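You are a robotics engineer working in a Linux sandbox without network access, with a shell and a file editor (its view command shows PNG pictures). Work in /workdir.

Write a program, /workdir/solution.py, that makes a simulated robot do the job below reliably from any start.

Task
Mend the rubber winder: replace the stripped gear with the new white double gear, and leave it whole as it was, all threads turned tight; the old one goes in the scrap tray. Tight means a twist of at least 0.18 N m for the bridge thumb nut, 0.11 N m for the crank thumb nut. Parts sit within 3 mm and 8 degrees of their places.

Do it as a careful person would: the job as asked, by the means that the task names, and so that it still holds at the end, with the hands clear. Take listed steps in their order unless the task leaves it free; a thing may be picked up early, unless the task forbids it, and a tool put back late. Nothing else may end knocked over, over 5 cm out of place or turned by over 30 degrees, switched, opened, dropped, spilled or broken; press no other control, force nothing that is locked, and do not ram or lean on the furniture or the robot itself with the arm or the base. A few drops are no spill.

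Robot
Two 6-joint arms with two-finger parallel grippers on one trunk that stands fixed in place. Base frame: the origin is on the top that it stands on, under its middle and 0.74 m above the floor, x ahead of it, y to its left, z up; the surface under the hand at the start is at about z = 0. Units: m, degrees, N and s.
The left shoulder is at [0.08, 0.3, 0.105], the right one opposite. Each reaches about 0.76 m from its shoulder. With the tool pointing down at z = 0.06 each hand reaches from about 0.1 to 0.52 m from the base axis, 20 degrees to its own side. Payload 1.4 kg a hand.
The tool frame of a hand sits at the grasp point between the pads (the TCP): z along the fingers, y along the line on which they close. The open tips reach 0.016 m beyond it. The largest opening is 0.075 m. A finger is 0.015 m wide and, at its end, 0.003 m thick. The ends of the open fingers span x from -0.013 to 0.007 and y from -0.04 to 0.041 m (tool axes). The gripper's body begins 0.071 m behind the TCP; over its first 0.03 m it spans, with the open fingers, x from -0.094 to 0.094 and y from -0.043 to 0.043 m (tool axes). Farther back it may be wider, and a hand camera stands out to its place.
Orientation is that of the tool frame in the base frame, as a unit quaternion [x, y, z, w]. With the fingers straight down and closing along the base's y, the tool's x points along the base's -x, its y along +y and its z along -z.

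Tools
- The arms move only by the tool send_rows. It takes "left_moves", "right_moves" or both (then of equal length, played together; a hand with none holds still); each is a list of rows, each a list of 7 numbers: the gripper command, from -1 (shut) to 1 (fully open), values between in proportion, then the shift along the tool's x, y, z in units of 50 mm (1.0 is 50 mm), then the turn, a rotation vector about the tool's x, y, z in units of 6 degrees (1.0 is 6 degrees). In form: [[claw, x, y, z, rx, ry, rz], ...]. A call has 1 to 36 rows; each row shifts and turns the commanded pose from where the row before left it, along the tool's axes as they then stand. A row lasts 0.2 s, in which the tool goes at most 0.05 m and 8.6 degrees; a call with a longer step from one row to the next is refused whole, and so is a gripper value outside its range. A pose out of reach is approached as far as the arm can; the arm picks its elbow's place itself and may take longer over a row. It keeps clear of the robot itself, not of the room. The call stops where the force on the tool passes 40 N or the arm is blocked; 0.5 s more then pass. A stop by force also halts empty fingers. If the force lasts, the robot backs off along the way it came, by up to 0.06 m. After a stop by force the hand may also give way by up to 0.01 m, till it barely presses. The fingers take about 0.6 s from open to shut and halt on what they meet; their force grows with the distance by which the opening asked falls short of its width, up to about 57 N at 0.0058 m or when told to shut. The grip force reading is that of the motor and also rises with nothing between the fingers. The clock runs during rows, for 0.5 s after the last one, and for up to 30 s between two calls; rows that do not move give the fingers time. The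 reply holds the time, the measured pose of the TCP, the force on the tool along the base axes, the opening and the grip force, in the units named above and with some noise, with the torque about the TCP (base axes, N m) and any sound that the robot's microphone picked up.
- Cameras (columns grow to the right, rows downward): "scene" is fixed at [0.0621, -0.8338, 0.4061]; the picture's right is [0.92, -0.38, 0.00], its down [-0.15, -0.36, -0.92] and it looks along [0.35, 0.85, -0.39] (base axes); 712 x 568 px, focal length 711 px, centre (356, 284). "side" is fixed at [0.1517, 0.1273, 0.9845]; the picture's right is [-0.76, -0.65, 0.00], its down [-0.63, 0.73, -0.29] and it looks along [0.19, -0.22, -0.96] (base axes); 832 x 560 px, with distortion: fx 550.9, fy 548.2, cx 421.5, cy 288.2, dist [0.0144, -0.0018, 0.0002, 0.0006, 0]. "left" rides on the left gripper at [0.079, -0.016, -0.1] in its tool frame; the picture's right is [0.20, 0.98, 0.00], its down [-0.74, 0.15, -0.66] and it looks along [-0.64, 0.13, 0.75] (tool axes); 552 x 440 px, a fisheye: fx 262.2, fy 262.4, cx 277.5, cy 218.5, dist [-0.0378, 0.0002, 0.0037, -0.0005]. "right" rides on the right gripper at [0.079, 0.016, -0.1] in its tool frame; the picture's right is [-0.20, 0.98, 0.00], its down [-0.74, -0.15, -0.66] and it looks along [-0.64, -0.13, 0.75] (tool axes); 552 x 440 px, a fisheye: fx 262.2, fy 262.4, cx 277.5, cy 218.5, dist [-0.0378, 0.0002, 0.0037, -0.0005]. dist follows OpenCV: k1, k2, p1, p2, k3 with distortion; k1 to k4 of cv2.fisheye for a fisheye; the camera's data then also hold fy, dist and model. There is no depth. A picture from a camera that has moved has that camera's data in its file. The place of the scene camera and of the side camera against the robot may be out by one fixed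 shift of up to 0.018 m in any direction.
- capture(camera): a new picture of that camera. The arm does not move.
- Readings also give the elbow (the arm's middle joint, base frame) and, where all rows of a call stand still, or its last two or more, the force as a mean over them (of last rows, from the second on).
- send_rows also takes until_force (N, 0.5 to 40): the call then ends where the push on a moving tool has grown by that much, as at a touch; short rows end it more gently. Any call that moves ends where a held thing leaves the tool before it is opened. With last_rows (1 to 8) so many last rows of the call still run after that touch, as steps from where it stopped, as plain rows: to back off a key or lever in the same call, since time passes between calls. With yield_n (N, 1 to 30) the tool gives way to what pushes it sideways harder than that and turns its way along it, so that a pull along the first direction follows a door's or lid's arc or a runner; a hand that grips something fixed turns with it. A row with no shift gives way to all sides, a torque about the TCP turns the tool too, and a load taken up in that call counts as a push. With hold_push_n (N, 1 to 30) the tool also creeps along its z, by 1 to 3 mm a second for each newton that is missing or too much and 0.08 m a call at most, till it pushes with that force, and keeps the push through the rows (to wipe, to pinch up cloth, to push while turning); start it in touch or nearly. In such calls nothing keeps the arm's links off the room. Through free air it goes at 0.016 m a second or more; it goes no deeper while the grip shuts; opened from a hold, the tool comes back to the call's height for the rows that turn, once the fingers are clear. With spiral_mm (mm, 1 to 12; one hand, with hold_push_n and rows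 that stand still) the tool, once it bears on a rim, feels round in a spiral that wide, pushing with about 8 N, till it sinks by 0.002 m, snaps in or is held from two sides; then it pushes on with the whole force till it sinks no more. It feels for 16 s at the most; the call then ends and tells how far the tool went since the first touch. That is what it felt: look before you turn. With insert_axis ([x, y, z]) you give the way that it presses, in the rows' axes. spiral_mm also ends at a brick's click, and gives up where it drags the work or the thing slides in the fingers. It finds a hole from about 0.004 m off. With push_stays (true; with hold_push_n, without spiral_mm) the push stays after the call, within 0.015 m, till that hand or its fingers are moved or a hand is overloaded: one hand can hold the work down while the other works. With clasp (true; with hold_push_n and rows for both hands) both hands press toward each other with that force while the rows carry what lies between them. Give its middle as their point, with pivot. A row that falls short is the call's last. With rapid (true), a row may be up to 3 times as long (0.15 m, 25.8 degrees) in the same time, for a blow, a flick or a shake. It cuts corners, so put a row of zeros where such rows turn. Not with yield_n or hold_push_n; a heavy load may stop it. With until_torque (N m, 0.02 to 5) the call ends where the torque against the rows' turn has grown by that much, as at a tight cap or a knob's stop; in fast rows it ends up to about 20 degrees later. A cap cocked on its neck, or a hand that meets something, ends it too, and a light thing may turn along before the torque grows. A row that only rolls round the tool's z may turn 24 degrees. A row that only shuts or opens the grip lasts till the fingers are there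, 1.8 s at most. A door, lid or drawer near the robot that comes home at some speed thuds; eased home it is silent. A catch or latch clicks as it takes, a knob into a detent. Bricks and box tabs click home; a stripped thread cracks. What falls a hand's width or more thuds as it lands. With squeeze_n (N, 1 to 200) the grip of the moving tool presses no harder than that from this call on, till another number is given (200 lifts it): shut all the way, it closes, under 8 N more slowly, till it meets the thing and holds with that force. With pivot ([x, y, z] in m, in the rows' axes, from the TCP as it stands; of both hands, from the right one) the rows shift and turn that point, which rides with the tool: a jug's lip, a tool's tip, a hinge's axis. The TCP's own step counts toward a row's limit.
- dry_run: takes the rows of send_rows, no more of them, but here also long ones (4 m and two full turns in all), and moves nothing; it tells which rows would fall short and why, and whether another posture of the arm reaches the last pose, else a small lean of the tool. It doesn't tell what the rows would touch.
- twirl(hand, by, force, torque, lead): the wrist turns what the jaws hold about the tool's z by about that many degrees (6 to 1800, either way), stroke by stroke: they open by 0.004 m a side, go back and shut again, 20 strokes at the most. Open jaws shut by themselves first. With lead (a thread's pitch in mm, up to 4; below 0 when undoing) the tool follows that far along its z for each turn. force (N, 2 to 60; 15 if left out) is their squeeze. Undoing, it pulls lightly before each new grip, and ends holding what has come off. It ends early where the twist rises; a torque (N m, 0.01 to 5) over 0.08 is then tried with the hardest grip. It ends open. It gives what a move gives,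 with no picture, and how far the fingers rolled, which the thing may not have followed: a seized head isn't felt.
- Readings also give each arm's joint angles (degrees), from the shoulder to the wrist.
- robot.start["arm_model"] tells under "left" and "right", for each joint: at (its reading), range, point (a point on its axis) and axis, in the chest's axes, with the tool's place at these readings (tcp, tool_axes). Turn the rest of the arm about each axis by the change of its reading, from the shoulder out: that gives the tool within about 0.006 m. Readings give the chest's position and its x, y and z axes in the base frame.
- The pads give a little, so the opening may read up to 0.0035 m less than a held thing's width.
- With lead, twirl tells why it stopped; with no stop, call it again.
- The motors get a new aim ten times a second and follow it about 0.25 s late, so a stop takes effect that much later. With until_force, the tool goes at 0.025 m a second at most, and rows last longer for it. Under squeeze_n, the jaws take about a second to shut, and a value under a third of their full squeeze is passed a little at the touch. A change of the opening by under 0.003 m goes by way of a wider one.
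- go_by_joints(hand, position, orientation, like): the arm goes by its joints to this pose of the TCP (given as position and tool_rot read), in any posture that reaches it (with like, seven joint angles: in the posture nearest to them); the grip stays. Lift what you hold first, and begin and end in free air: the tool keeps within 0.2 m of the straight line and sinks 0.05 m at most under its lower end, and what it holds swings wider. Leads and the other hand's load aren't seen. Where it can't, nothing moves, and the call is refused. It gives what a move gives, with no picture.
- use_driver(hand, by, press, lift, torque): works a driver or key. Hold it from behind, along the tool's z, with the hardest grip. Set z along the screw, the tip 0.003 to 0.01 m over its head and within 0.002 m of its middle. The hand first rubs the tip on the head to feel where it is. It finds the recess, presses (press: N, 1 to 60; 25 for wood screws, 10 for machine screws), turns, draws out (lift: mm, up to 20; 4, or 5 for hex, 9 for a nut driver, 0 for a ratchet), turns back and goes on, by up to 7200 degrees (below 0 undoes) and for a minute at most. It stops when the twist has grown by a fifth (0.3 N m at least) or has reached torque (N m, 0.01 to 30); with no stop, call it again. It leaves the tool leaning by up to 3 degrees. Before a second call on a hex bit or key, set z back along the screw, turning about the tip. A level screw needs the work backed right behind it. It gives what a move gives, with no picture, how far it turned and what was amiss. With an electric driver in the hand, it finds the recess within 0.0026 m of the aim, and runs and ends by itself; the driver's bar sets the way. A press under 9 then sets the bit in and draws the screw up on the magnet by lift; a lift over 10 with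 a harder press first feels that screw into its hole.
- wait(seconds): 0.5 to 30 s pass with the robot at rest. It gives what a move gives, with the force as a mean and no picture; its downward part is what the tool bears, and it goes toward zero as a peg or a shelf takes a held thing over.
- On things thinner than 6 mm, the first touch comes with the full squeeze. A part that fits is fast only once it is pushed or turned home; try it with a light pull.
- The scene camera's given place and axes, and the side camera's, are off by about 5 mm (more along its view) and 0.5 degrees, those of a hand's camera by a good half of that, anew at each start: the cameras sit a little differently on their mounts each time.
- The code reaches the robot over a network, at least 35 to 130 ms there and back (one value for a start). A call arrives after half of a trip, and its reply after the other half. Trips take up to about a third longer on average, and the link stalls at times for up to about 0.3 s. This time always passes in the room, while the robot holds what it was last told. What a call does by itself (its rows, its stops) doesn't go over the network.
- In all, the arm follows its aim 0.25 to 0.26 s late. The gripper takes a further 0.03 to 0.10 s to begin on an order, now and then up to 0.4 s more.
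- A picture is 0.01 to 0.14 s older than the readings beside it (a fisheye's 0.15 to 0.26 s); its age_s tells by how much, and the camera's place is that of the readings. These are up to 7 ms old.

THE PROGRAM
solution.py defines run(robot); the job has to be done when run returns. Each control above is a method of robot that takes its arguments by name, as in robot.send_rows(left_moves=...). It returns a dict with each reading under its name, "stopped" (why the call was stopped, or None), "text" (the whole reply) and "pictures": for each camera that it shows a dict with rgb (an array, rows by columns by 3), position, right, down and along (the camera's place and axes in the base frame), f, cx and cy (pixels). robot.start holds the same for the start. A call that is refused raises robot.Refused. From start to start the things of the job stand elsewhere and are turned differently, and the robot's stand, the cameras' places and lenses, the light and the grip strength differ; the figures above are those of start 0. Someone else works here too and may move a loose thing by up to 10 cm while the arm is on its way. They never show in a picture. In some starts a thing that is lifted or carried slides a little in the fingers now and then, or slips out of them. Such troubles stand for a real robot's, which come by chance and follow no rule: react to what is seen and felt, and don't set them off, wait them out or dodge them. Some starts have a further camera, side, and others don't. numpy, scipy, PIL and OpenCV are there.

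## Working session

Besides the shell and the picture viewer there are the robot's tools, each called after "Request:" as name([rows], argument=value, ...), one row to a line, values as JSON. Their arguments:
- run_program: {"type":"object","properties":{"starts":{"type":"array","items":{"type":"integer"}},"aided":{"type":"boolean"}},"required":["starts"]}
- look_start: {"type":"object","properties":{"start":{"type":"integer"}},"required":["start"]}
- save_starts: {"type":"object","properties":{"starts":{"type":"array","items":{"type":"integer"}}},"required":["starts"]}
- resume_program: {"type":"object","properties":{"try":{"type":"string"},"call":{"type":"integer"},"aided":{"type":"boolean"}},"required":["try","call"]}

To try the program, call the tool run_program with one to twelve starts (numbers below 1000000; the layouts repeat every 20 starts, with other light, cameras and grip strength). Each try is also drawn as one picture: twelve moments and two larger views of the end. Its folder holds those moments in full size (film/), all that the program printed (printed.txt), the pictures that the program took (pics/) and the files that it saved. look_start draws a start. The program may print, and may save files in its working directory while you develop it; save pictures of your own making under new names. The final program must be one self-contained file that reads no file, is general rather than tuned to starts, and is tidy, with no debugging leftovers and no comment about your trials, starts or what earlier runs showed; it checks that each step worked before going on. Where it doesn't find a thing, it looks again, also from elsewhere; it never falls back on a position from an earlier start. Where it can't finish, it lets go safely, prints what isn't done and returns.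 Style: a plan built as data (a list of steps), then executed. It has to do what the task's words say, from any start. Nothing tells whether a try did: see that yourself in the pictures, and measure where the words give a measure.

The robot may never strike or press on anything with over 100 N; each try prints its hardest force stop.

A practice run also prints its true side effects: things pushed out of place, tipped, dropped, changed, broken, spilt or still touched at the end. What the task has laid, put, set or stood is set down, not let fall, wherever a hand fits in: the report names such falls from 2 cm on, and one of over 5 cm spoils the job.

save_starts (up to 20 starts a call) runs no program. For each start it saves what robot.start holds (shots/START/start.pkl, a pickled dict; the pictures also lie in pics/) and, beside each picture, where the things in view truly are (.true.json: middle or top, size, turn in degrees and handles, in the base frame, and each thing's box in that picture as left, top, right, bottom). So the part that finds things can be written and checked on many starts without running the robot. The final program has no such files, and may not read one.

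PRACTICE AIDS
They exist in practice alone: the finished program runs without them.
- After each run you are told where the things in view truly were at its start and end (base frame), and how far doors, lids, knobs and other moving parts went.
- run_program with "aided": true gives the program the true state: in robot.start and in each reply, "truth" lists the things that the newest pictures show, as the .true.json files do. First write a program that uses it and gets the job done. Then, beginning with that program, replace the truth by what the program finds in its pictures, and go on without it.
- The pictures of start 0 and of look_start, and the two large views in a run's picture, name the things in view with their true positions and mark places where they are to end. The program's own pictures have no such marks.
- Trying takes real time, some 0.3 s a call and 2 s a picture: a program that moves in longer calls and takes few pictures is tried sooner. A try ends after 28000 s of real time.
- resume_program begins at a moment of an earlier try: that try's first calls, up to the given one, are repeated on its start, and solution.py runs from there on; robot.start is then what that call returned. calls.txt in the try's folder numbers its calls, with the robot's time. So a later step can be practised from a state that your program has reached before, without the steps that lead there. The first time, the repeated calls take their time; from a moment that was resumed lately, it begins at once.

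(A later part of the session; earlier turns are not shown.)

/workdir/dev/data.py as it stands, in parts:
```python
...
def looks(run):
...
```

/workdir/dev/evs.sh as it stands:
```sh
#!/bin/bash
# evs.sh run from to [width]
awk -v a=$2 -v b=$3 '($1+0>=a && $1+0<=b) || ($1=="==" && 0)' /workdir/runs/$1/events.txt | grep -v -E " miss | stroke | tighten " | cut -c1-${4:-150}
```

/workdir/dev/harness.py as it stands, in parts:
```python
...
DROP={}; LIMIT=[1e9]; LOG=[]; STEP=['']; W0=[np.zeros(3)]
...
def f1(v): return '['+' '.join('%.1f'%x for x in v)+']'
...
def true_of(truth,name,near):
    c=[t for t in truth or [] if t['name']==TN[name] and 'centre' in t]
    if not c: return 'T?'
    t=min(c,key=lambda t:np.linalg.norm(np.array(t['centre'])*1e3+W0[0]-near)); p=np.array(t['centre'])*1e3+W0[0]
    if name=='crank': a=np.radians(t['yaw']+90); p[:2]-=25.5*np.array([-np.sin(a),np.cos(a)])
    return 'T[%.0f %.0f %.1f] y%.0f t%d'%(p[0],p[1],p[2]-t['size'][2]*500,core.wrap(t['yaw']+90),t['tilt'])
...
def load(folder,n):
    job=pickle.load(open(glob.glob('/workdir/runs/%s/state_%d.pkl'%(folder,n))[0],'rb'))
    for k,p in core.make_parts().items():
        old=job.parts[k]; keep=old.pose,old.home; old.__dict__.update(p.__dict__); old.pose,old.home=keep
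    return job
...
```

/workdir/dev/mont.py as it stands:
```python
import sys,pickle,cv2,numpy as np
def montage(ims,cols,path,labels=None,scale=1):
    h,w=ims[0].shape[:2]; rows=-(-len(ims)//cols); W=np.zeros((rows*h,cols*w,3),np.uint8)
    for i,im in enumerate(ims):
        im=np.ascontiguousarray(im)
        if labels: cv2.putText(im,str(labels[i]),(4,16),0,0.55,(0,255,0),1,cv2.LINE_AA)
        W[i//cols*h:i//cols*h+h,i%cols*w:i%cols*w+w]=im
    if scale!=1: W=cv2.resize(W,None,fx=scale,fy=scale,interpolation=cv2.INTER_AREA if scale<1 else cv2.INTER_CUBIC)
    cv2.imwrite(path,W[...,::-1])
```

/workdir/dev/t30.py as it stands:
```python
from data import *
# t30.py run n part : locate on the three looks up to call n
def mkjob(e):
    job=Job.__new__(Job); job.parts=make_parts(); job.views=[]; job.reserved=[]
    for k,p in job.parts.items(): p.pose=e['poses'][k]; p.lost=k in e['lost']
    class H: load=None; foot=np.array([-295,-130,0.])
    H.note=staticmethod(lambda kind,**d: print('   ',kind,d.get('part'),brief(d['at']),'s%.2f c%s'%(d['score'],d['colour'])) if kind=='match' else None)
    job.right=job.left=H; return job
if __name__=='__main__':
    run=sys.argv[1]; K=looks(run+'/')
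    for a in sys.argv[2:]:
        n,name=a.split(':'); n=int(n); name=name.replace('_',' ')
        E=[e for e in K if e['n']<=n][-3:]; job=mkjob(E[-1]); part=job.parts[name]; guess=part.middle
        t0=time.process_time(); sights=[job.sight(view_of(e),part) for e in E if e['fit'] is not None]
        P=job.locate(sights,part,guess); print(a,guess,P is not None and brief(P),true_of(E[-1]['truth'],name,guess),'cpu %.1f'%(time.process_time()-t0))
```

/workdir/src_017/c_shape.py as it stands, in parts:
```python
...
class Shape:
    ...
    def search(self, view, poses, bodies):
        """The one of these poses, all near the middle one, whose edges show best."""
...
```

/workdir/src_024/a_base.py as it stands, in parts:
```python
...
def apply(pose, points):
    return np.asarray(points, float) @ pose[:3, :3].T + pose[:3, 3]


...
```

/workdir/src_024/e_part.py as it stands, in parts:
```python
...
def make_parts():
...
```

```bash
cd /workdir; grep -n -E "TEST DROP|TROUBLE|STAND|INSPECT" runs/024_start56/events.txt | cut -c1-150; echo; n=$(grep "TEST DROP bridge" runs/024_start56/events.txt | cut -d' ' -f1); dev/evs.sh 024_start56 $n $((n+50)) 160; cat dev/lg.py; cat dev/t35.py
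```

```text
1:13 INSPECT new gear [ -86.  -214.    19.2] of [((0.38), (-86.0), (-214.0), (19.0)), ((0.01), (-150.0), (122.0), (19.0))]
189:285 TEST DROP new gear
190:286 TROUBLE the new gear has slipped out
195:292 INSPECT new gear [ -62.  -154.    19.2] of [((0.38), (-62.0), (-154.0), (19.0))]
265:376 TEST DROP bridge
266:377 TROUBLE the bridge has slipped out
270:384 INSPECT left nut [  18.   -370.     15.95] of [((0.38), (18.0), (-370.0), (16.0)), (np.float32(0.07), (-23.0), (-98.0), (40.0)), (np.float32(0
272:394 INSPECT bridge [ -14.   -190.     11.47] of [((0.08), (-14.0), (-190.0), (11.0))]
276:406 TROUBLE the jaws missed the bridge
278:412 INSPECT bridge [  -4.   -194.     11.47] of [((0.08), (-4.0), (-194.0), (11.0))]
282:424 TROUBLE the jaws missed the bridge
284:430 INSPECT bridge [  -8.   -196.     11.47] of [((0.08), (-8.0), (-196.0), (11.0))]
291:444 TROUBLE the jaws missed the bridge
293:450 INSPECT bridge [   2.   -192.     11.47] of [((0.07), (2.0), (-192.0), (11.0))]
297:462 TROUBLE the jaws missed the bridge
299:468 INSPECT bridge [   0.   -192.     11.47] of [((0.07), (0.0), (-192.0), (11.0))]
303:480 TROUBLE the jaws missed the bridge

376 TEST DROP bridge
377 TROUBLE the bridge has slipped out
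379 match crank nut [78.1 -130.7 9.0] y-19.7 t0.0 s0.96 c1.0 T[78 -131 9.0] y116 t0
379 match left nut [19.2 -365.9 9.0] y-74.7 t0.0 s0.27 c0.0 T[18 -371 9.0] y69 t0
379 MISSING left nut
384 INSPECT left nut [  18.   -370.     15.95] of [((0.38), (18.0), (-370.0), (16.0)), (np.float32(0.07), (-23.0), (-98.0), (40.0)), (np.float32(0.06), (9.0), (
390 match left nut [17.6 -370.9 9.0] y-166.6 t0.0 s0.94 c1.0 T[18 -371 9.0] y69 t0
394 INSPECT bridge [ -14.   -190.     11.47] of [((0.08), (-14.0), (-190.0), (11.0))]
400 match bridge [-15.4 -191.7 13.3] y-71.1 t16.9 s0.64 c1.0 T[-15 -193 16.5] y-71 t26
402 match bridge [-15.6 -191.9 13.3] y-71.2 t16.9 s0.61 c1.0 T[-15 -193 16.5] y-71 t26
406 TROUBLE the jaws missed the bridge
408 match crank nut [78.2 -130.7 9.0] y-19.7 t0.0 s0.92 c1.0 T[78 -131 9.0] y116 t0
412 INSPECT bridge [  -4.   -194.     11.47] of [((0.08), (-4.0), (-194.0), (11.0))]
418 match bridge [-11.0 -198.6 14.0] y-64.1 t17.7 s0.99 c1.0 T[-11 -199 14.5] y-64 t18
420 match bridge [-11.0 -198.6 14.0] y-64.1 t17.7 s0.99 c1.0 T[-11 -199 14.5] y-64 t18
424 TROUBLE the jaws missed the bridge
426 match crank nut [78.2 -130.8 9.0] y-19.7 t0.0 s0.95 c1.0 T[78 -131 9.0] y116 t0
import sys
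from harness import *
from core import *
L=pickle.load(open(glob.glob('/workdir/runs/%s/log.pkl'%sys.argv[1])[0],'rb')); a,b=int(sys.argv[2]),int(sys.argv[3])
s=pickle.load(open('/workdir/shots/0/start.pkl','rb')); ch={k:Chain(s,k) for k in('left','right')}
last=None
for e in L:
    if not a<=e['n']<=b: continue
    if e['kind']=='look':
        print(e['n'],'look',e['pose'][:3,3],'corr',None if e['fit'] is None else gap(e['pose'],e['fit']@inverse(e['mount']))*[1,1,1,57.3,57.3,57.3])
    elif e['kind']=='send':
        lag=np.degrees(ch[e['side']].solve(e['aim'],e['joints'])-e['joints'])
        print(e['n'],'  q',np.degrees(e['joints']),'lag',lag,'F',e['F'],'T',e['Tq'],round(e['opening'],1))
    elif e['kind']=='drive': print('      short',np.degrees(e['path'][-1]-e['joints']),'sense',e['sense'].astype(int),'sag',np.degrees(e['sag']))
    elif e['kind']=='miss': print('      miss',e['miss'][:2])
from t30 import *
run=sys.argv[1]; K={e['n']:e for e in looks(run+'/')}; ims=[];lab=[]
for a in sys.argv[2:]:
    e=K[int(a)]; v=view_of(e); job=mkjob(e)
    im=np.ascontiguousarray(gamma(v.rgb.clip(0,255).astype(np.uint8),0.75))
    for p in [p for p in job.parts.values() if not p.lost]:
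        P=apply(p.pose,p.shape.edges(*job.sight(v,p),p.pose)[0])
        for u in v.project(P)[::3].round().astype(int): im[u[1],u[0]]=(0,255,0)
    ims.append(im); lab.append(a)
montage(ims,2,'/workdir/pics/m1.png',lab)
```

```bash
cd /workdir; dev/evs.sh 024_start56 426 482 130 | grep -v "crank nut"; cd dev; python lg.py 024_start56 418 424 | cut -c1-200; python t35.py 024_start56 400 402 420 458
```

```text
430 INSPECT bridge [  -8.   -196.     11.47] of [((0.08), (-8.0), (-196.0), (11.0))]
436 match bridge [-11.7 -199.5 13.9] y-63.1 t17.4 s0.99 c1.0 T[-12 -200 14.5] y-63 t17
438 match bridge [-11.7 -199.6 13.9] y-63.0 t17.4 s0.99 c1.0 T[-12 -200 14.5] y-63 t17
440 match bridge [-11.7 -199.6 13.9] y-63.0 t17.4 s0.99 c1.0 T[-12 -200 14.5] y-63 t17
444 TROUBLE the jaws missed the bridge
450 INSPECT bridge [   2.   -192.     11.47] of [((0.07), (2.0), (-192.0), (11.0))]
456 match bridge [-2.7 -196.7 13.7] y-61.8 t16.3 s0.99 c1.0 T[-3 -197 13.5] y-62 t16
458 match bridge [-2.8 -196.8 13.7] y-61.7 t16.3 s0.99 c1.0 T[-3 -197 13.5] y-62 t16
462 TROUBLE the jaws missed the bridge
468 INSPECT bridge [   0.   -192.     11.47] of [((0.07), (0.0), (-192.0), (11.0))]
474 match bridge [-2.8 -196.6 13.7] y-61.7 t16.4 s0.99 c1.0 T[-3 -197 13.5] y-62 t16
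476 match bridge [-2.8 -196.7 13.7] y-61.7 t16.4 s1.00 c1.0 T[-3 -197 13.5] y-62 t16
480 TROUBLE the jaws missed the bridge
418 look [  -3.76 -194.45   89.23] corr [-0.03  0.13  0.05  0.12 -0.14 -0.01]
419   q [-19.95   8.37 114.19  49.97  90.74  45.37] lag [0.63 0.82 0.35 0.94 0.87 0.82] F [-0.3, 0.0, 1.2] T [0.01, -0.03, 0.02] 49.6
      short [ 0.13  0.03 -0.26  0.32  0.12  0.03] sense [1 1 1 1 1 1] sag [ 0.18 -0.11 -0.13  0.07  0.14  0.17]
420 look [  -6.85 -200.78   40.06] corr [-0.27  0.5   0.08  0.1   0.18  0.02]
      miss [ 0.19 -0.25]
421   q [-20.01  10.15 113.18  50.95  90.7   45.42] lag [ 0.3   2.48  0.83 -0.8   0.24  0.15] F [-0.9, -0.4, 8.1] T [-0.05, 0.25, 0.0] 49.6
      short [ 0.06  1.69  1.01 -0.98  0.04 -0.05] sense [0 1 0 0 0 0] sag [ 0.23 -0.1  -0.22  0.19  0.18  0.19]
422   q [-20.14  11.89 111.49  52.65  90.64  45.24] lag [ 0.37  2.96  1.51 -1.52  0.25  0.38] F [-2.3, -0.8, 12.7] T [0.0, 0.18, -0.02] 49.6
      short [ 0.13  2.17  1.69 -1.7   0.05  0.18] sense [0 1 0 0 0 0] sag [ 0.23 -0.1  -0.22  0.19  0.18  0.19]
423   q [-20.25  13.98 109.3   54.79  90.3   44.99] lag [ 0.35  3.71  2.01 -1.96  0.53  0.45] F [-2.3, -1.0, 15.5] T [0.15, -0.19, 0.0] 49.7
      short [ 0.11  2.91  2.19 -2.14  0.34  0.25] sense [0 1 0 0 0 0] sag [ 0.23 -0.1  -0.22  0.19  0.18  0.19]
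424   q [-20.28  13.65 109.18  54.55  89.86  44.97] lag [ 0.28  0.2  -0.06  0.42  0.63  0.23] F [-0.5, -0.2, -0.5] T [0.0, -0.01, 0.02] 0.0
```

View /workdir/pics/m1.png

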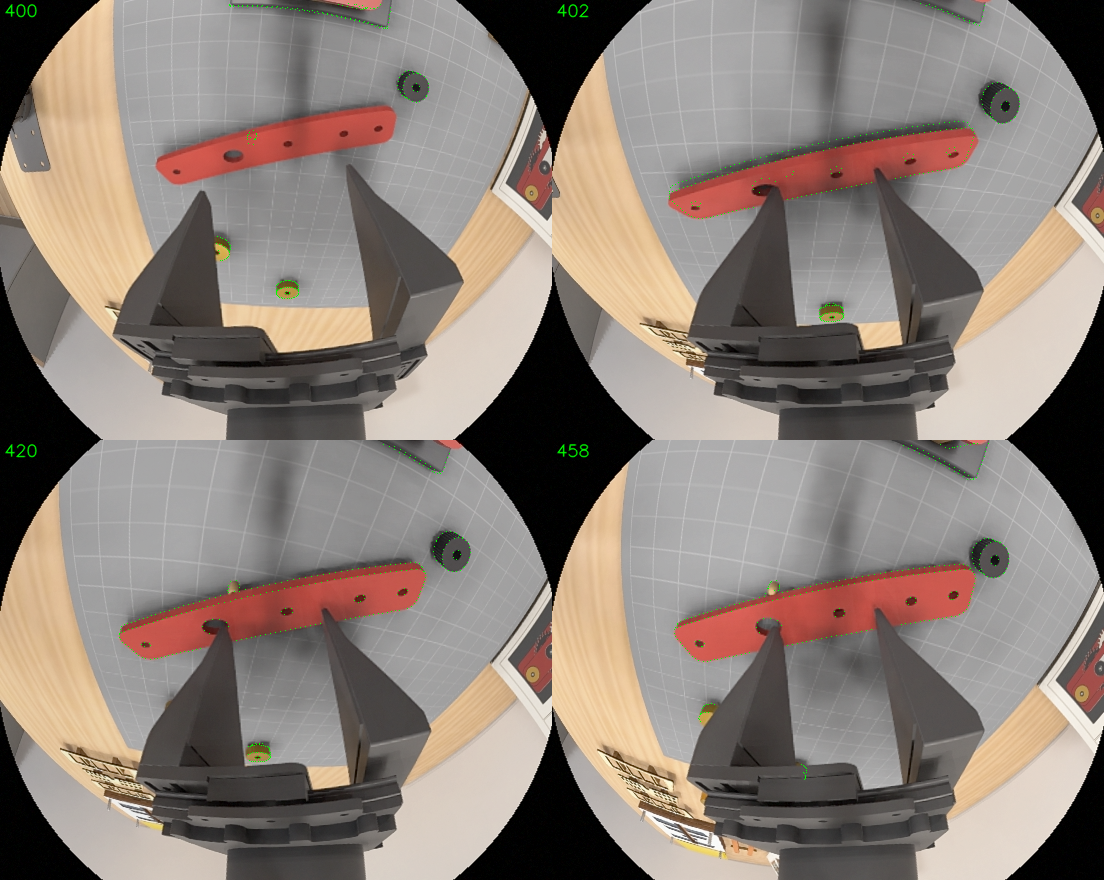

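```bash
cd /workdir; n=$(grep "TEST DROP crank nut" runs/024_start42/events.txt | cut -d' ' -f1); dev/evs.sh 024_start42 $n $((n+60)) 140 | grep -v "old gear" | head -14; echo; n=$(grep "TEST DROP crank" runs/024_start57/events.txt | cut -d' ' -f1); dev/evs.sh 024_start57 $n 740 150 | grep -v -E "old gear|crank nut|probe"
```

```text
606 TEST DROP crank nut
607 TROUBLE the crank nut has slipped out
613 INSPECT crank nut [  0.   -30.   130.95] of [(1.0, (0.0), (-30.0), (131.0)), ((0.06), (-200.0), (-118.0), (16.0)), ((0.04), (-200.0), (3
619 match crank nut [24.8 -23.2 113.3] y-165.1 t107.4 s0.36 c1.0 T[226 52 11.0] y25 t120
619 INSPECT crank nut [-200.   -118.     15.95] of [((0.06), (-200.0), (-118.0), (16.0)), ((0.04), (-200.0), (354.0), (16.0))]
626 match crank nut [-220.5 -110.1 12.3] y177.5 t111.7 s0.45 c1.0 T[226 52 11.0] y25 t120
630 INSPECT crank nut [ 21.76 -66.24  60.55] of [(np.float32(0.08), (12.0), (-16.0), (97.0)), (np.float32(0.07), (22.0), (-66.0), (61.0)), (
636 match crank nut [40.6 -61.5 69.7] y-80.5 t102.7 s0.39 c1.0 T[226 52 11.0] y25 t120
636 INSPECT crank nut [ 11.87 -16.38  96.55] of [(np.float32(0.08), (12.0), (-16.0), (97.0)), (np.float32(0.06), (34.0), (-40.0), (26.0)), (
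643 match crank nut [15.0 -10.2 97.4] y-173.1 t74.3 s0.53 c1.0 T[226 52 11.0] y25 t120
647 INSPECT crank nut [-28.58  -2.34  25.65] of [(np.float32(0.15), (-29.0), (46.0), (26.0)), (np.float32(0.14), (-29.0), (-2.0), (26.0)), (
653 match crank nut [-22.5 12.0 45.5] y-156.0 t117.0 s0.31 c1.0 T[226 52 11.0] y25 t120
653 INSPECT crank nut [-28.58  45.62  25.65] of [(np.float32(0.15), (-29.0), (46.0), (26.0)), (np.float32(0.13), (-29.0), (31.0), (26.0)), (
660 match crank nut [-38.8 38.1 38.0] y30.3 t68.0 s0.24 c1.0 T[226 52 11.0] y25 t120

557 TEST DROP crank
558 TROUBLE the crank has slipped out
562 match drive gear [-0.3 -30.1 53.0] y0.5 t0.3 s0.62 c0.91 T[0 -30 53.0] y0 t0
566 INSPECT crank [  0.    -6.06 123.2 ] of [(1.0, (0.0), (-6.0), (123.0)), (np.float32(0.08), (-2.0), (21.0), (101.0)), (np.float32(0.07), (-7.0), (1
568 WINDER [-0.71 -0.78] -0.02
572 match crank [0.4 -31.8 112.7] y7.0 t14.7 s0.39 c1.0 T[-0 -27 105.5] y6 t15
572 INSPECT crank [ -1.58  21.35 101.38] of [(np.float32(0.08), (-2.0), (21.0), (101.0)), (np.float32(0.07), (-7.0), (11.0), (104.0)), ((0.07), (58.0)
579 match crank [-22.3 31.6 49.9] y50.5 t80.0 s0.35 c1.0 T[-0 -27 105.5] y6 t15
583 INSPECT crank [-2. 20. 21.] of [((0.09), (96.0), (54.0), (21.0)), ((0.08), (-2.0), (20.0), (21.0)), ((0.06), (52.0), (-48.0), (21.0)), ((0.05), (9
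589 match crank [-26.8 11.3 80.5] y-170.2 t158.3 s0.50 c1.0 T[-0 -27 105.5] y6 t15
589 TROUBLE the crank cannot be gripped where it lies
593 match drive gear [-0.7 -30.7 53.0] y-0.5 t0.3 s0.51 c0.95 T[0 -30 53.0] y0 t0
597 INSPECT crank [50.  8. 21.] of [((0.08), (70.0), (-68.0), (21.0)), ((0.07), (50.0), (8.0), (21.0)), (np.float32(0.07), (-3.0), (7.0), (101.0)), (n
603 match crank [19.0 -44.6 20.1] y-11.6 t18.7 s0.42 c1.0 T[-0 -27 105.5] y6 t15
603 INSPECT crank [ 70. -68.  21.] of [((0.08), (70.0), (-68.0), (21.0)), (np.float32(0.07), (-3.0), (7.0), (101.0)), (np.float32(0.07), (-2.0), (20.0
610 match crank [71.4 -77.3 38.2] y-0.2 t95.6 s0.43 c1.0 T[-0 -27 105.5] y6 t15
612 match frame [-0.7 -0.8 0.0] y0.0 t0.0 s0.20 c1.0 T[0 0 9.5] y0 t0
612 match crank [68.5 -74.2 38.2] y-2.4 t95.6 s0.43 c1.0 T[-0 -27 105.5] y6 t15
614 match frame [-0.5 -0.9 0.0] y0.1 t0.0 s0.27 c1.0 T[0 0 9.5] y0 t0
614 match crank [68.2 -71.3 38.2] y-3.5 t95.6 s0.59 c1.0 T[-0 -27 105.5] y6 t15
616 match frame [-0.5 -1.0 0.0] y0.2 t0.0 s0.35 c1.0 T[0 0 9.5] y0 t0
616 match crank [67.8 -71.3 38.2] y-3.5 t95.6 s0.64 c1.0 T[-0 -27 105.5] y6 t15
618 TROUBLE the jaws missed the crank
622 match drive gear [-0.5 -30.6 53.0] y-11.8 t0.3 s0.48 c1.0 T[0 -30 53.0] y0 t0
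626 INSPECT crank [ -1.59  23.65 101.39] of [(np.float32(0.06), (-2.0), (24.0), (101.0)), ((0.05), (-200.0), (-146.0), (21.0)), (np.float32(0.05), (-5
632 match crank [-9.5 17.2 17.6] y27.6 t64.0 s0.41 c1.0 T[-0 -27 105.5] y6 t15
632 INSPECT crank [ -4.77  -6.21 101.44] of [((0.05), (-200.0), (-146.0), (21.0)), (np.float32(0.05), (-5.0), (-6.0), (101.0)), (np.float32(0.05), (1.
639 match crank [0.2 -31.8 112.9] y6.3 t15.1 s0.59 c1.0 T[-0 -27 105.5] y6 t15
642 match crank [0.3 -32.1 112.9] y5.7 t15.1 s0.71 c1.0 T[-0 -27 105.5] y6 t15
645 match crank [1.0 -32.0 112.9] y7.0 t14.9 s0.67 cNone T[1 -26 105.5] y7 t15
647 grasp crank [1.0 -31.8 133.4] y7.0 t14.9 s0.69/0.69 slid [0.0 -0.0 0.0 -0.0 0.1 0.0] op18.8 T[0 -27 125.5] y7 t15
649 grasp crank [-4.5 -33.3 140.8] y-11.6 t6.6 s0.56/0.56 slid [-0.0 0.0 -0.0 0.0 0.1 0.0] op18.8 T[-7 -35 142.5] y-12 t6
651 grasp crank [-3.0 -31.2 141.2] y-11.5 t7.1 s0.55/0.66 slid [-0.1 0.3 -0.2 -0.2 0.6 0.1] op18.8 T[-6 -33 142.5] y-12 t6
657 grasp crank [-3.3 -32.2 143.4] y-11.4 t7.0 s0.65/0.65 slid [-0.0 0.0 -0.0 0.0 0.1 0.0] op18.7 T[-6 -34 142.5] y-12 t7
659 grasp crank [-0.4 -30.9 110.9] y-11.6 t1.5 s0.69/0.69 slid [-0.0 0.0 0.0 0.0 0.0 0.0] op18.7 T[1 -31 110.5] y-12 t2
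672 grasp crank [1.2 -29.1 110.6] y-12.0 t3.7 s0.66/0.66 slid [-0.0 -0.0 -0.0 -0.0 0.0 0.0] op18.7 T[3 -29 110.5] y-12 t3
672 TROUBLE the crank does not go onto its pin
674 grasp crank [0.9 -29.1 139.9] y-11.7 t4.1 s0.67/0.67 slid [0.0 0.0 0.0 0.0 0.0 0.0] op18.7 T[3 -29 139.5] y-12 t4
676 grasp crank [-3.4 -33.9 140.4] y-11.9 t7.1 s0.66/0.66 slid [-0.0 -0.0 0.0 0.0 0.0 -0.0] op18.7 T[-6 -36 142.5] y-12 t8
682 grasp crank [-3.0 -30.9 140.7] y-11.3 t7.5 s0.64/0.64 slid [-0.0 -0.0 0.0 0.0 0.0 -0.0] op18.7 T[-6 -33 142.5] y-12 t8
684 grasp crank [-3.1 -31.6 140.6] y-11.4 t7.4 s0.65/0.65 slid [-0.0 0.0 0.0 0.0 0.0 0.0] op18.7 T[-6 -33 142.5] y-12 t8
686 grasp crank [-0.4 -30.4 110.8] y-11.5 t0.4 s0.70/0.70 slid [-0.0 0.0 0.0 0.0 0.0 0.0] op18.7 T[-0 -31 111.5] y-12 t0
699 grasp crank [1.0 -29.1 110.6] y-12.3 t4.5 s0.68/0.68 slid [-0.0 -0.0 0.0 0.0 -0.0 -0.0] op18.7 T[2 -29 109.5] y-13 t4
699 TROUBLE the crank does not go onto its pin
701 grasp crank [1.6 -28.8 141.3] y-11.8 t4.2 s0.67/0.67 slid [0.0 0.0 0.0 0.0 0.0 0.0] op18.7 T[3 -29 140.5] y-12 t4
703 grasp crank [-3.0 -33.3 141.0] y-11.5 t7.2 s0.65/0.65 slid [0.0 -0.0 0.0 0.0 -0.0 -0.0] op18.7 T[-6 -35 142.5] y-12 t8
705 grasp crank [-3.9 -31.4 141.0] y-11.4 t7.3 s0.64/0.64 slid [-0.0 0.0 0.0 0.0 -0.0 0.0] op18.7 T[-7 -33 142.5] y-12 t8
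707 grasp crank [-3.6 -32.2 141.0] y-11.4 t7.3 s0.66/0.66 slid [-0.0 0.0 0.0 0.0 -0.0 0.0] op18.7 T[-7 -34 142.5] y-12 t8
709 grasp crank [-0.9 -30.7 110.8] y-11.6 t0.6 s0.67/0.67 slid [-0.0 0.0 0.0 0.0 -0.0 0.0] op18.7 T[-0 -31 111.5] y-12 t0
722 grasp crank [1.3 -28.9 110.6] y-12.2 t3.7 s0.66/0.66 slid [0.0 -0.0 -0.0 -0.0 0.0 -0.0] op18.7 T[3 -29 110.5] y-13 t3
722 TROUBLE the crank does not go onto its pin
724 grasp crank [1.9 -28.7 139.8] y-12.1 t3.4 s0.69/0.69 slid [0.0 -0.0 -0.0 -0.0 -0.0 -0.0] op18.7 T[2 -29 139.5] y-13 t3
724 STAND UP lean 46 rel 17 left 0
726 grasp crank [21.6 -204.1 37.2] y-105.0 t6.5 s0.68/0.68 slid [0.0 0.0 0.0 -0.0 -0.1 -0.0] op18.7 T[18 -203 39.5] y-106 t6
728 seat crank [0.0 -1.8 -0.3 1.1 0.6 -0.4] F [-3.5, 1.1, 3.7]
731 match crank [12.3 -201.8 9.0] y-104.9 t0.0 s0.29 c1.0 T[17 -203 2.5] y-106 t20
```

```bash
cd /workdir; dev/evs.sh 024_start42 660 800 130 | grep -v -E "old gear" | head -30; cd dev; python - <<'EOF'
from t30 import *
K=looks('024_start42/'); print([e['n'] for e in K][-12:])
EOF
```

```text
660 match crank nut [-38.8 38.1 38.0] y30.3 t68.0 s0.24 c1.0 T[226 52 11.0] y25 t120
664 INSPECT crank nut [33.17  7.29 25.65] of [(np.float32(0.13), (33.0), (7.0), (26.0)), (np.float32(0.12), (33.0), (38.0), (26.0)
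670 match crank nut [21.8 19.3 71.1] y-179.6 t76.5 s0.49 c1.0 T[226 52 11.0] y25 t120
670 INSPECT crank nut [33.17 37.88 25.65] of [(np.float32(0.12), (33.0), (38.0), (26.0)), (np.float32(0.06), (34.0), (-40.0), (26.
677 match crank nut [45.6 33.3 46.8] y46.3 t100.2 s0.35 c1.0 T[226 52 11.0] y25 t120
681 INSPECT crank nut [-30.45 -46.15  25.65] of [(np.float32(0.17), (-30.0), (-46.0), (26.0)), (np.float32(0.14), (-30.0), (17.0),
687 match crank nut [-44.3 -51.3 48.1] y8.4 t79.9 s0.21 c1.0 T[226 52 11.0] y25 t120
687 INSPECT crank nut [-30.45  16.96  25.65] of [(np.float32(0.14), (-30.0), (17.0), (26.0)), (np.float32(0.08), (-36.0), (-65.0),
694 match crank nut [-14.6 10.5 27.3] y-115.4 t106.8 s0.75 c1.0 T[226 52 11.0] y25 t120
694 TROUBLE the crank nut cannot be gripped where it lies
700 INSPECT crank nut [-30.66 -17.63  25.65] of [(np.float32(0.1), (-31.0), (-18.0), (26.0)), (np.float32(0.09), (-31.0), (36.0), 
706 match crank nut [-30.2 -35.7 50.7] y64.1 t62.7 s0.60 c1.0 T[226 52 11.0] y25 t120
706 INSPECT crank nut [-30.66  36.36  25.65] of [(np.float32(0.09), (-31.0), (36.0), (26.0)), ((0.07), (-18.0), (378.0), (16.0)), 
713 match crank nut [-37.9 39.4 39.1] y25.4 t74.1 s0.34 c0.46 T[226 52 11.0] y25 t120
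717 INSPECT crank nut [-30.4   18.88  25.65] of [(np.float32(0.17), (-30.0), (-44.0), (26.0)), (np.float32(0.15), (-30.0), (19.0),
723 match crank nut [-14.6 16.4 27.3] y61.7 t106.5 s0.77 c0.94 T[226 52 11.0] y25 t120
723 TROUBLE the crank nut cannot be gripped where it lies
729 INSPECT crank nut [-30.56  11.47  25.65] of [(np.float32(0.09), (-31.0), (35.0), (26.0)), (np.float32(0.09), (-31.0), (11.0), 
735 match crank nut [-14.9 10.1 27.0] y-1.3 t105.3 s0.75 c1.0 T[226 52 11.0] y25 t120
735 TROUBLE the crank nut cannot be gripped where it lies
741 INSPECT crank nut [-30.56  -0.29  25.65] of [(np.float32(0.09), (-31.0), (34.0), (26.0)), (np.float32(0.09), (-31.0), (-0.0), 
747 match crank nut [-22.8 11.1 45.7] y-167.2 t115.1 s0.41 c1.0 T[226 52 11.0] y25 t120
747 INSPECT crank nut [-30.56  34.42  25.65] of [(np.float32(0.09), (-31.0), (34.0), (26.0)), (np.float32(0.09), (-31.0), (-45.0),
754 match crank nut [-23.3 9.4 47.2] y-144.6 t115.2 s0.32 c1.0 T[226 52 11.0] y25 t120
758 INSPECT crank nut [-30.47 -46.26  25.65] of [(np.float32(0.17), (-30.0), (-46.0), (26.0)), (np.float32(0.15), (-30.0), (17.0),
764 match crank nut [-18.2 -55.9 36.1] y175.5 t106.6 s0.37 c1.0 T[226 52 11.0] y25 t120
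764 INSPECT crank nut [-30.47  16.87  25.65] of [(np.float32(0.15), (-30.0), (17.0), (26.0)), (np.float32(0.09), (-29.0), (57.0), 
771 match crank nut [-14.5 17.9 26.6] y63.5 t106.5 s0.78 c1.0 T[226 52 11.0] y25 t120
771 TROUBLE the crank nut cannot be gripped where it lies
777 INSPECT crank nut [-30.51  40.45  25.65] of [(np.float32(0.09), (-31.0), (40.0), (26.0)), (np.float32(0.08), (-31.0), (6.0), (
[764, 767, 769, 771, 775, 777, 779, 781, 783, 786, 788, 790]
```

```bash
cd /workdir/dev; python - <<'EOF'
from t30 import *
K=looks('024_start42/'); print([(e['n'],e['pose'][:3,3].round().astype(int).tolist()) for e in K if 600<e['n']<700])
EOF
python t35.py 024_start42 690 692 694 613
```

```text
[(603, [87, -121, 29]), (605, [86, -121, 49]), (611, [4, -28, 190]), (613, [4, -28, 183]), (615, [0, -28, 210]), (617, [-1, -29, 211]), (619, [1, -29, 212]), (622, [-68, -70, 155]), (624, [-67, -70, 126]), (626, [-66, -72, 165]), (628, [90, -71, 142]), (630, [90, -70, 145]), (632, [23, -68, 175]), (634, [22, -67, 181]), (636, [22, -66, 183]), (639, [12, -15, 182]), (641, [12, -16, 191]), (643, [13, -17, 190]), (645, [-71, -62, 154]), (647, [-69, -61, 153]), (649, [-29, -2, 190]), (651, [-29, -1, 182]), (653, [-28, -1, 189]), (656, [-29, 43, 190]), (658, [-29, 47, 190]), (660, [-27, 46, 180]), (662, [90, 68, 142]), (664, [90, 71, 139]), (666, [34, 7, 187]), (668, [33, 7, 191]), (670, [31, 7, 189]), (673, [33, 38, 191]), (675, [34, 39, 193]), (677, [33, 38, 190]), (679, [-90, 69, 138]), (681, [-90, 71, 139]), (683, [-28, -45, 182]), (685, [-31, -47, 171]), (687, [-32, -46, 187]), (690, [-31, 17, 191]), (692, [-29, 17, 189]), (694, [-29, 17, 190]), (698, [-23, 10, 188])]
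```

View /workdir/pics/m1.png

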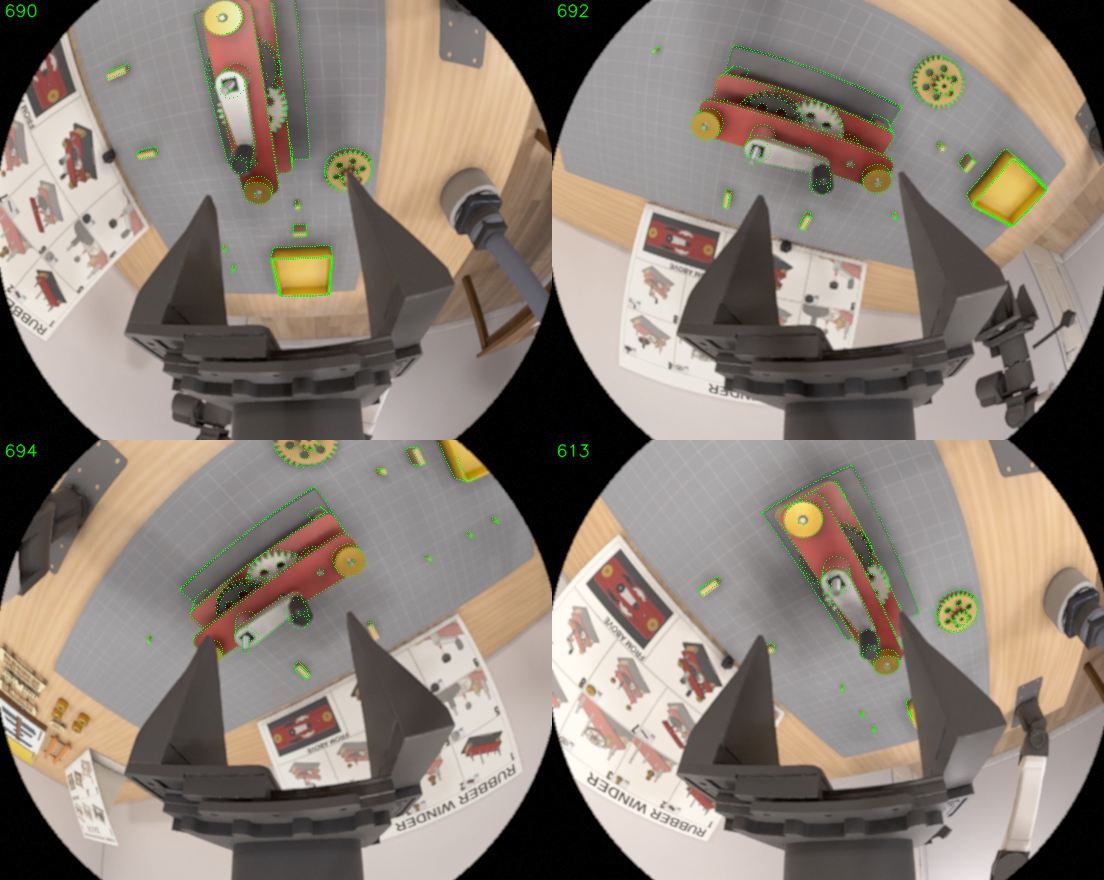

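```bash
cd /workdir/dev; cat > t51.py <<'EOF'
from harness import *
import re
tot=0;runs=0
for d in sorted(glob.glob('/workdir/runs/0[12][0-9]_start*')):
    if int(os.path.basename(d)[:3])<17 or not os.path.exists(d+'/log.pkl'): continue
    lines=open(d+'/events.txt').read().split('\n'); runs+=1
    L=None
    for i,l in enumerate(lines):
        if 'slipped out' in l and not any('TEST DROP' in x for x in lines[max(0,i-3):i]):
            n=int(l.split()[0]); name=re.search('the (.*) has',l).group(1)
            L=L or pickle.load(open(d+'/log.pkl','rb'))
            e=[e for e in L if e['n']<=n and e['kind']=='send' and e['load']][-1]
            held=e['pose']@e['grasp']
            t=[x for x in L if x['n']>n and x['kind']=='look' and x.get('truth')]
            fr=[q for x in L if x['kind']=='look' and x.get('truth') for q in x['truth'] if q['name']=='winder frame'][:1]
            if fr: W0[0]=-np.array([*fr[0]['centre'][:2],0])*1e3
            print(os.path.basename(d),n,e['step'],'|',name,f1(held[:3,3]),true_of(t[1]['truth'],name,held[:3,3]) if len(t)>1 else '')
print(runs)
EOF
python t51.py; cat data.py
```

```text
017_start3 187 unscrew right nut | right nut [-2.2 -77.8 114.5] T[-1 -78 95.0] y45 t0
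020_start15 406 put_on right nut | right nut [28.4 -111.8 116.5] T[60 -138 9.0] y122 t0
024_start40 423 put_on right nut | right nut [-37.9 -167.6 87.3] T[-65 -250 9.0] y170 t0
024_start45 498 put_on right nut | right nut [-85.8 -18.7 61.1] T[-108 -3 9.0] y-76 t0
66
from harness import *
from core import *
from mont import montage
import json
def looks(run):
    d=glob.glob('/workdir/runs/%s'%(run if run.endswith('/') else run+'*'))[0]
    L=[e for e in pickle.load(open(d+'/log.pkl','rb')) if e['kind']=='look']
    fs=sorted(glob.glob(d+'/pics/*_right.json')+glob.glob(d+'/pics/*_left.json'),key=lambda f:int(f.split('/')[-1].split('_')[0]))
    js=[json.load(open(f)) for f in fs]; i=0
    for e in L:
        for k in range(i,len(fs)):
            if np.allclose(js[k]['position'],e['pic']['position'],atol=1e-6): e['file']=fs[k][:-5]+'.png'; i=k+1; break
    return L
def view_of(e):
    v=View(dict(e['pic'],rgb=cv2.imread(e['file'])[...,::-1])); v.pose=e['fit'] if e['fit'] is not None else e['pose']@e['mount']
    v.tool=v.pose@inverse(e['mount']); v.opening=e['opening']; v.fingers=fingers(v.tool,v.opening); v.placed=e['fit'] is not None; return v
def rectify(v,centre,size,px,mode='top'):
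    """ortho picture of plane z through centre (x up, y left), or a pinhole zoom (mode 'zoom')"""
    g=(np.arange(px)+.5)/px*size-size/2; a,b=np.meshgrid(g,g); c=np.array(centre,float)
    if mode=='top': ex,ey=np.array([0,-1.,0]),np.array([-1.,0,0])
    else:
        d=c-v.pose[:3,3]; d/=np.linalg.norm(d); ex=np.cross(d,UP); ex/=np.linalg.norm(ex); ey=np.cross(d,ex)
    P=c+a[...,None]*ex+b[...,None]*ey
    im=cv2.remap(v.rgb,v.project(P).astype(np.float32),None,cv2.INTER_CUBIC)
    def to(Q):
        o=v.pose[:3,3]; n=np.cross(ex,ey); t=((c-o)@n)/((Q-o)@n); H=o+(Q-o)*t[:,None]-c
        return (np.c_[H@ex,H@ey]+size/2)/size*px-.5
    return np.clip(im,0,255).astype(np.uint8),to
def gamma(im,g=0.65): return (255*(im/255.)**g).astype(np.uint8)
def ticks(im,size,step=5):
    px=im.shape[0]; im=np.ascontiguousarray(im)
    for k in np.arange(-(size//2//step),size//2//step+1):
        p=int(round((k*step+size/2)/size*px)); l=8 if k%2==0 else 4
        cv2.line(im,(p,px//2-l//2),(p,px//2+l//2),(0,255,255),1); cv2.line(im,(px//2-l//2,p),(px//2+l//2,p),(0,255,255),1)
    return im
def overlay(v,shape,pose,bodies,size,px=500,g=0.65,centre=None,mode='zoom'):
    c=apply(pose,shape.middle) if centre is None else apply(pose,centre)
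    im,to=rectify(v,c,size,px,mode); im=np.ascontiguousarray(gamma(im,g))
    P,_=shape.edges(v,bodies,pose)
    for p in to(apply(pose,P)): cv2.circle(im,(int(p[0]*4),int(p[1]*4)),4,(0,255,0),-1,cv2.LINE_AA,2)
    return im
FLAT=np.diag([3,3,0,0,0,0.1])[[0,1,5]]
ALL=np.diag([3,3,3,.1,.1,.1])
def six(P): return np.r_[P[:3,3],np.degrees(turn_vector(P[:3,:3]))]
```

```bash
cd /workdir; dev/evs.sh 024_start40 412 432 150; echo; dev/evs.sh 024_start45 488 500 150; echo; grep -h -E "grasp" runs/02[34]_*/events.txt | awk '{s=$0; sub(/.*slid \[/,"",s); sub(/\].*/,"",s); split(s,a," "); m=sqrt(a[1]^2+a[2]^2+a[3]^2); if(m>2.5) c[$3" "($4 ~ /^\[/?"":$4)]++} END{for(k in c) print k,c[k]}'
```

```text
414 match right nut [-88.0 -307.8 9.0] y-6.8 t0.0 s0.94 c1.0 T[-88 -308 9.0] y163 t0
416 match right nut [-88.0 -307.7 9.0] y-6.8 t0.0 s0.99 c1.0 T[-88 -308 9.0] y163 t0
419 match right nut [-87.7 -307.8 9.0] y-6.8 t0.1 s0.89 cNone T[-88 -308 9.0] y163 t1
421 grasp right nut [-87.2 -308.1 29.1] y-6.8 t0.3 s0.96/0.96 slid [0.0 -0.0 0.0 0.0 0.0 -0.0] op24.4 T[-87 -308 30.0] y163 t1
422 SAYS stopped in row 9 (right hand): the held thing left the tool; the commanded pose is now the measured one | []
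423 TROUBLE the right nut has slipped out
425 match crank nut [7.9 -179.5 9.0] y-27.1 t0.0 s0.82 c1.0 T[8 -179 9.0] y110 t0
425 match left nut [-11.2 -370.1 9.0] y-73.1 t0.0 s0.96 c1.0 T[-11 -370 9.0] y78 t0
429 INSPECT right nut [ -64.   -250.     15.95] of [((0.38), (-64.0), (-250.0), (16.0))]

488 match bridge [-0.4 -0.9 83.5] y-0.3 t0.2 s0.46 c1.0 T[-1 -1 84.5] y0 t0
489 match right nut [-111.8 -0.2 9.0] y125.4 t0.0 s0.95 c1.0 T[-112 0 9.0] y-74 t0
491 match right nut [-111.9 -0.2 9.0] y125.4 t0.0 s0.93 c1.0 T[-112 0 9.0] y-74 t0
494 match right nut [-112.0 -0.2 9.0] y125.4 t0.1 s0.91 cNone T[-112 0 9.0] y-74 t0
496 grasp right nut [-112.0 -0.2 27.9] y125.4 t0.3 s0.94/0.94 slid [0.0 0.0 0.0 0.0 0.0 -0.0] op24.2 T[-112 0 28.0] y-74 t0
497 SAYS stopped in row 9 (right hand): the held thing left the tool; the commanded pose is now the measured one | []
498 TROUBLE the right nut has slipped out
500 match left nut [-109.9 95.6 9.0] y15.6 t0.0 s0.97 c0.75 T[-110 96 9.0] y161 t0

spacer  1
right nut 1
crank  1
bridge  2
drive gear 3
```

```bash
cd /workdir/dev; cat > t52.py <<'EOF'
from t30 import *
# dataset of inspections: run, looks, part, judged pose, truth
D=[]
for d in sorted(glob.glob('/workdir/runs/02[0-4]_start*')):
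    if not os.path.exists(d+'/log.pkl'): continue
    L=pickle.load(open(d+'/log.pkl','rb'))
    ins=[i for i,e in enumerate(L) if e['kind']=='say' and e['text'].startswith('INSPECT')]
    if not ins: continue
    K={e['n']:e for e in looks(os.path.basename(d)+'/')}
    fr=[q for x in L if x['kind']=='look' and x.get('truth') for q in x['truth'] if q['name']=='winder frame'][:1]
    if not fr: continue
    w0=-np.array([round(fr[0]['centre'][0]*200)/200,round(fr[0]['centre'][1]*200)/200,0])*1e3
    for i in ins:
        name=L[i]['text'][8:].split(' [')[0]; E=[]; m=None
        for e in L[i+1:]:
            if e['kind']=='look': E.append(K[e['n']])
            if e['kind']=='match' and e['part']==name and len(E)==3: m=e; break
            if len(E)>3: break
        if m is None or 'poses' not in E[-1]: continue
        T=[np.array(t['centre'])*1e3+w0 for e in E for t in e['truth'] or [] if t['name']==TN[name]]
        mid=apply(m['at'],make_parts()[name].shape.middle)
        off=min([np.linalg.norm(t-mid) for t in T],default=999)
        D.append(dict(run=os.path.basename(d),n=m['n'],name=name,E=E,pose=m['at'],score=m['score'],colour=m['colour'],off=off,T=T))
pickle.dump(D,open('insp.pkl','wb')); print(len(D),sum(d['off']<6 for d in D),sum(d['off']>15 for d in D))
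EOF
python t52.py
```

```text
Traceback (most recent call last):
  File "/workdir/dev/t52.py", line 20, in <module>
    T=[np.array(t['centre'])*1e3+w0 for e in E for t in e['truth'] or [] if t['name']==TN[name]]
                ~^^^^^^^^^^
KeyError: 'centre'
```

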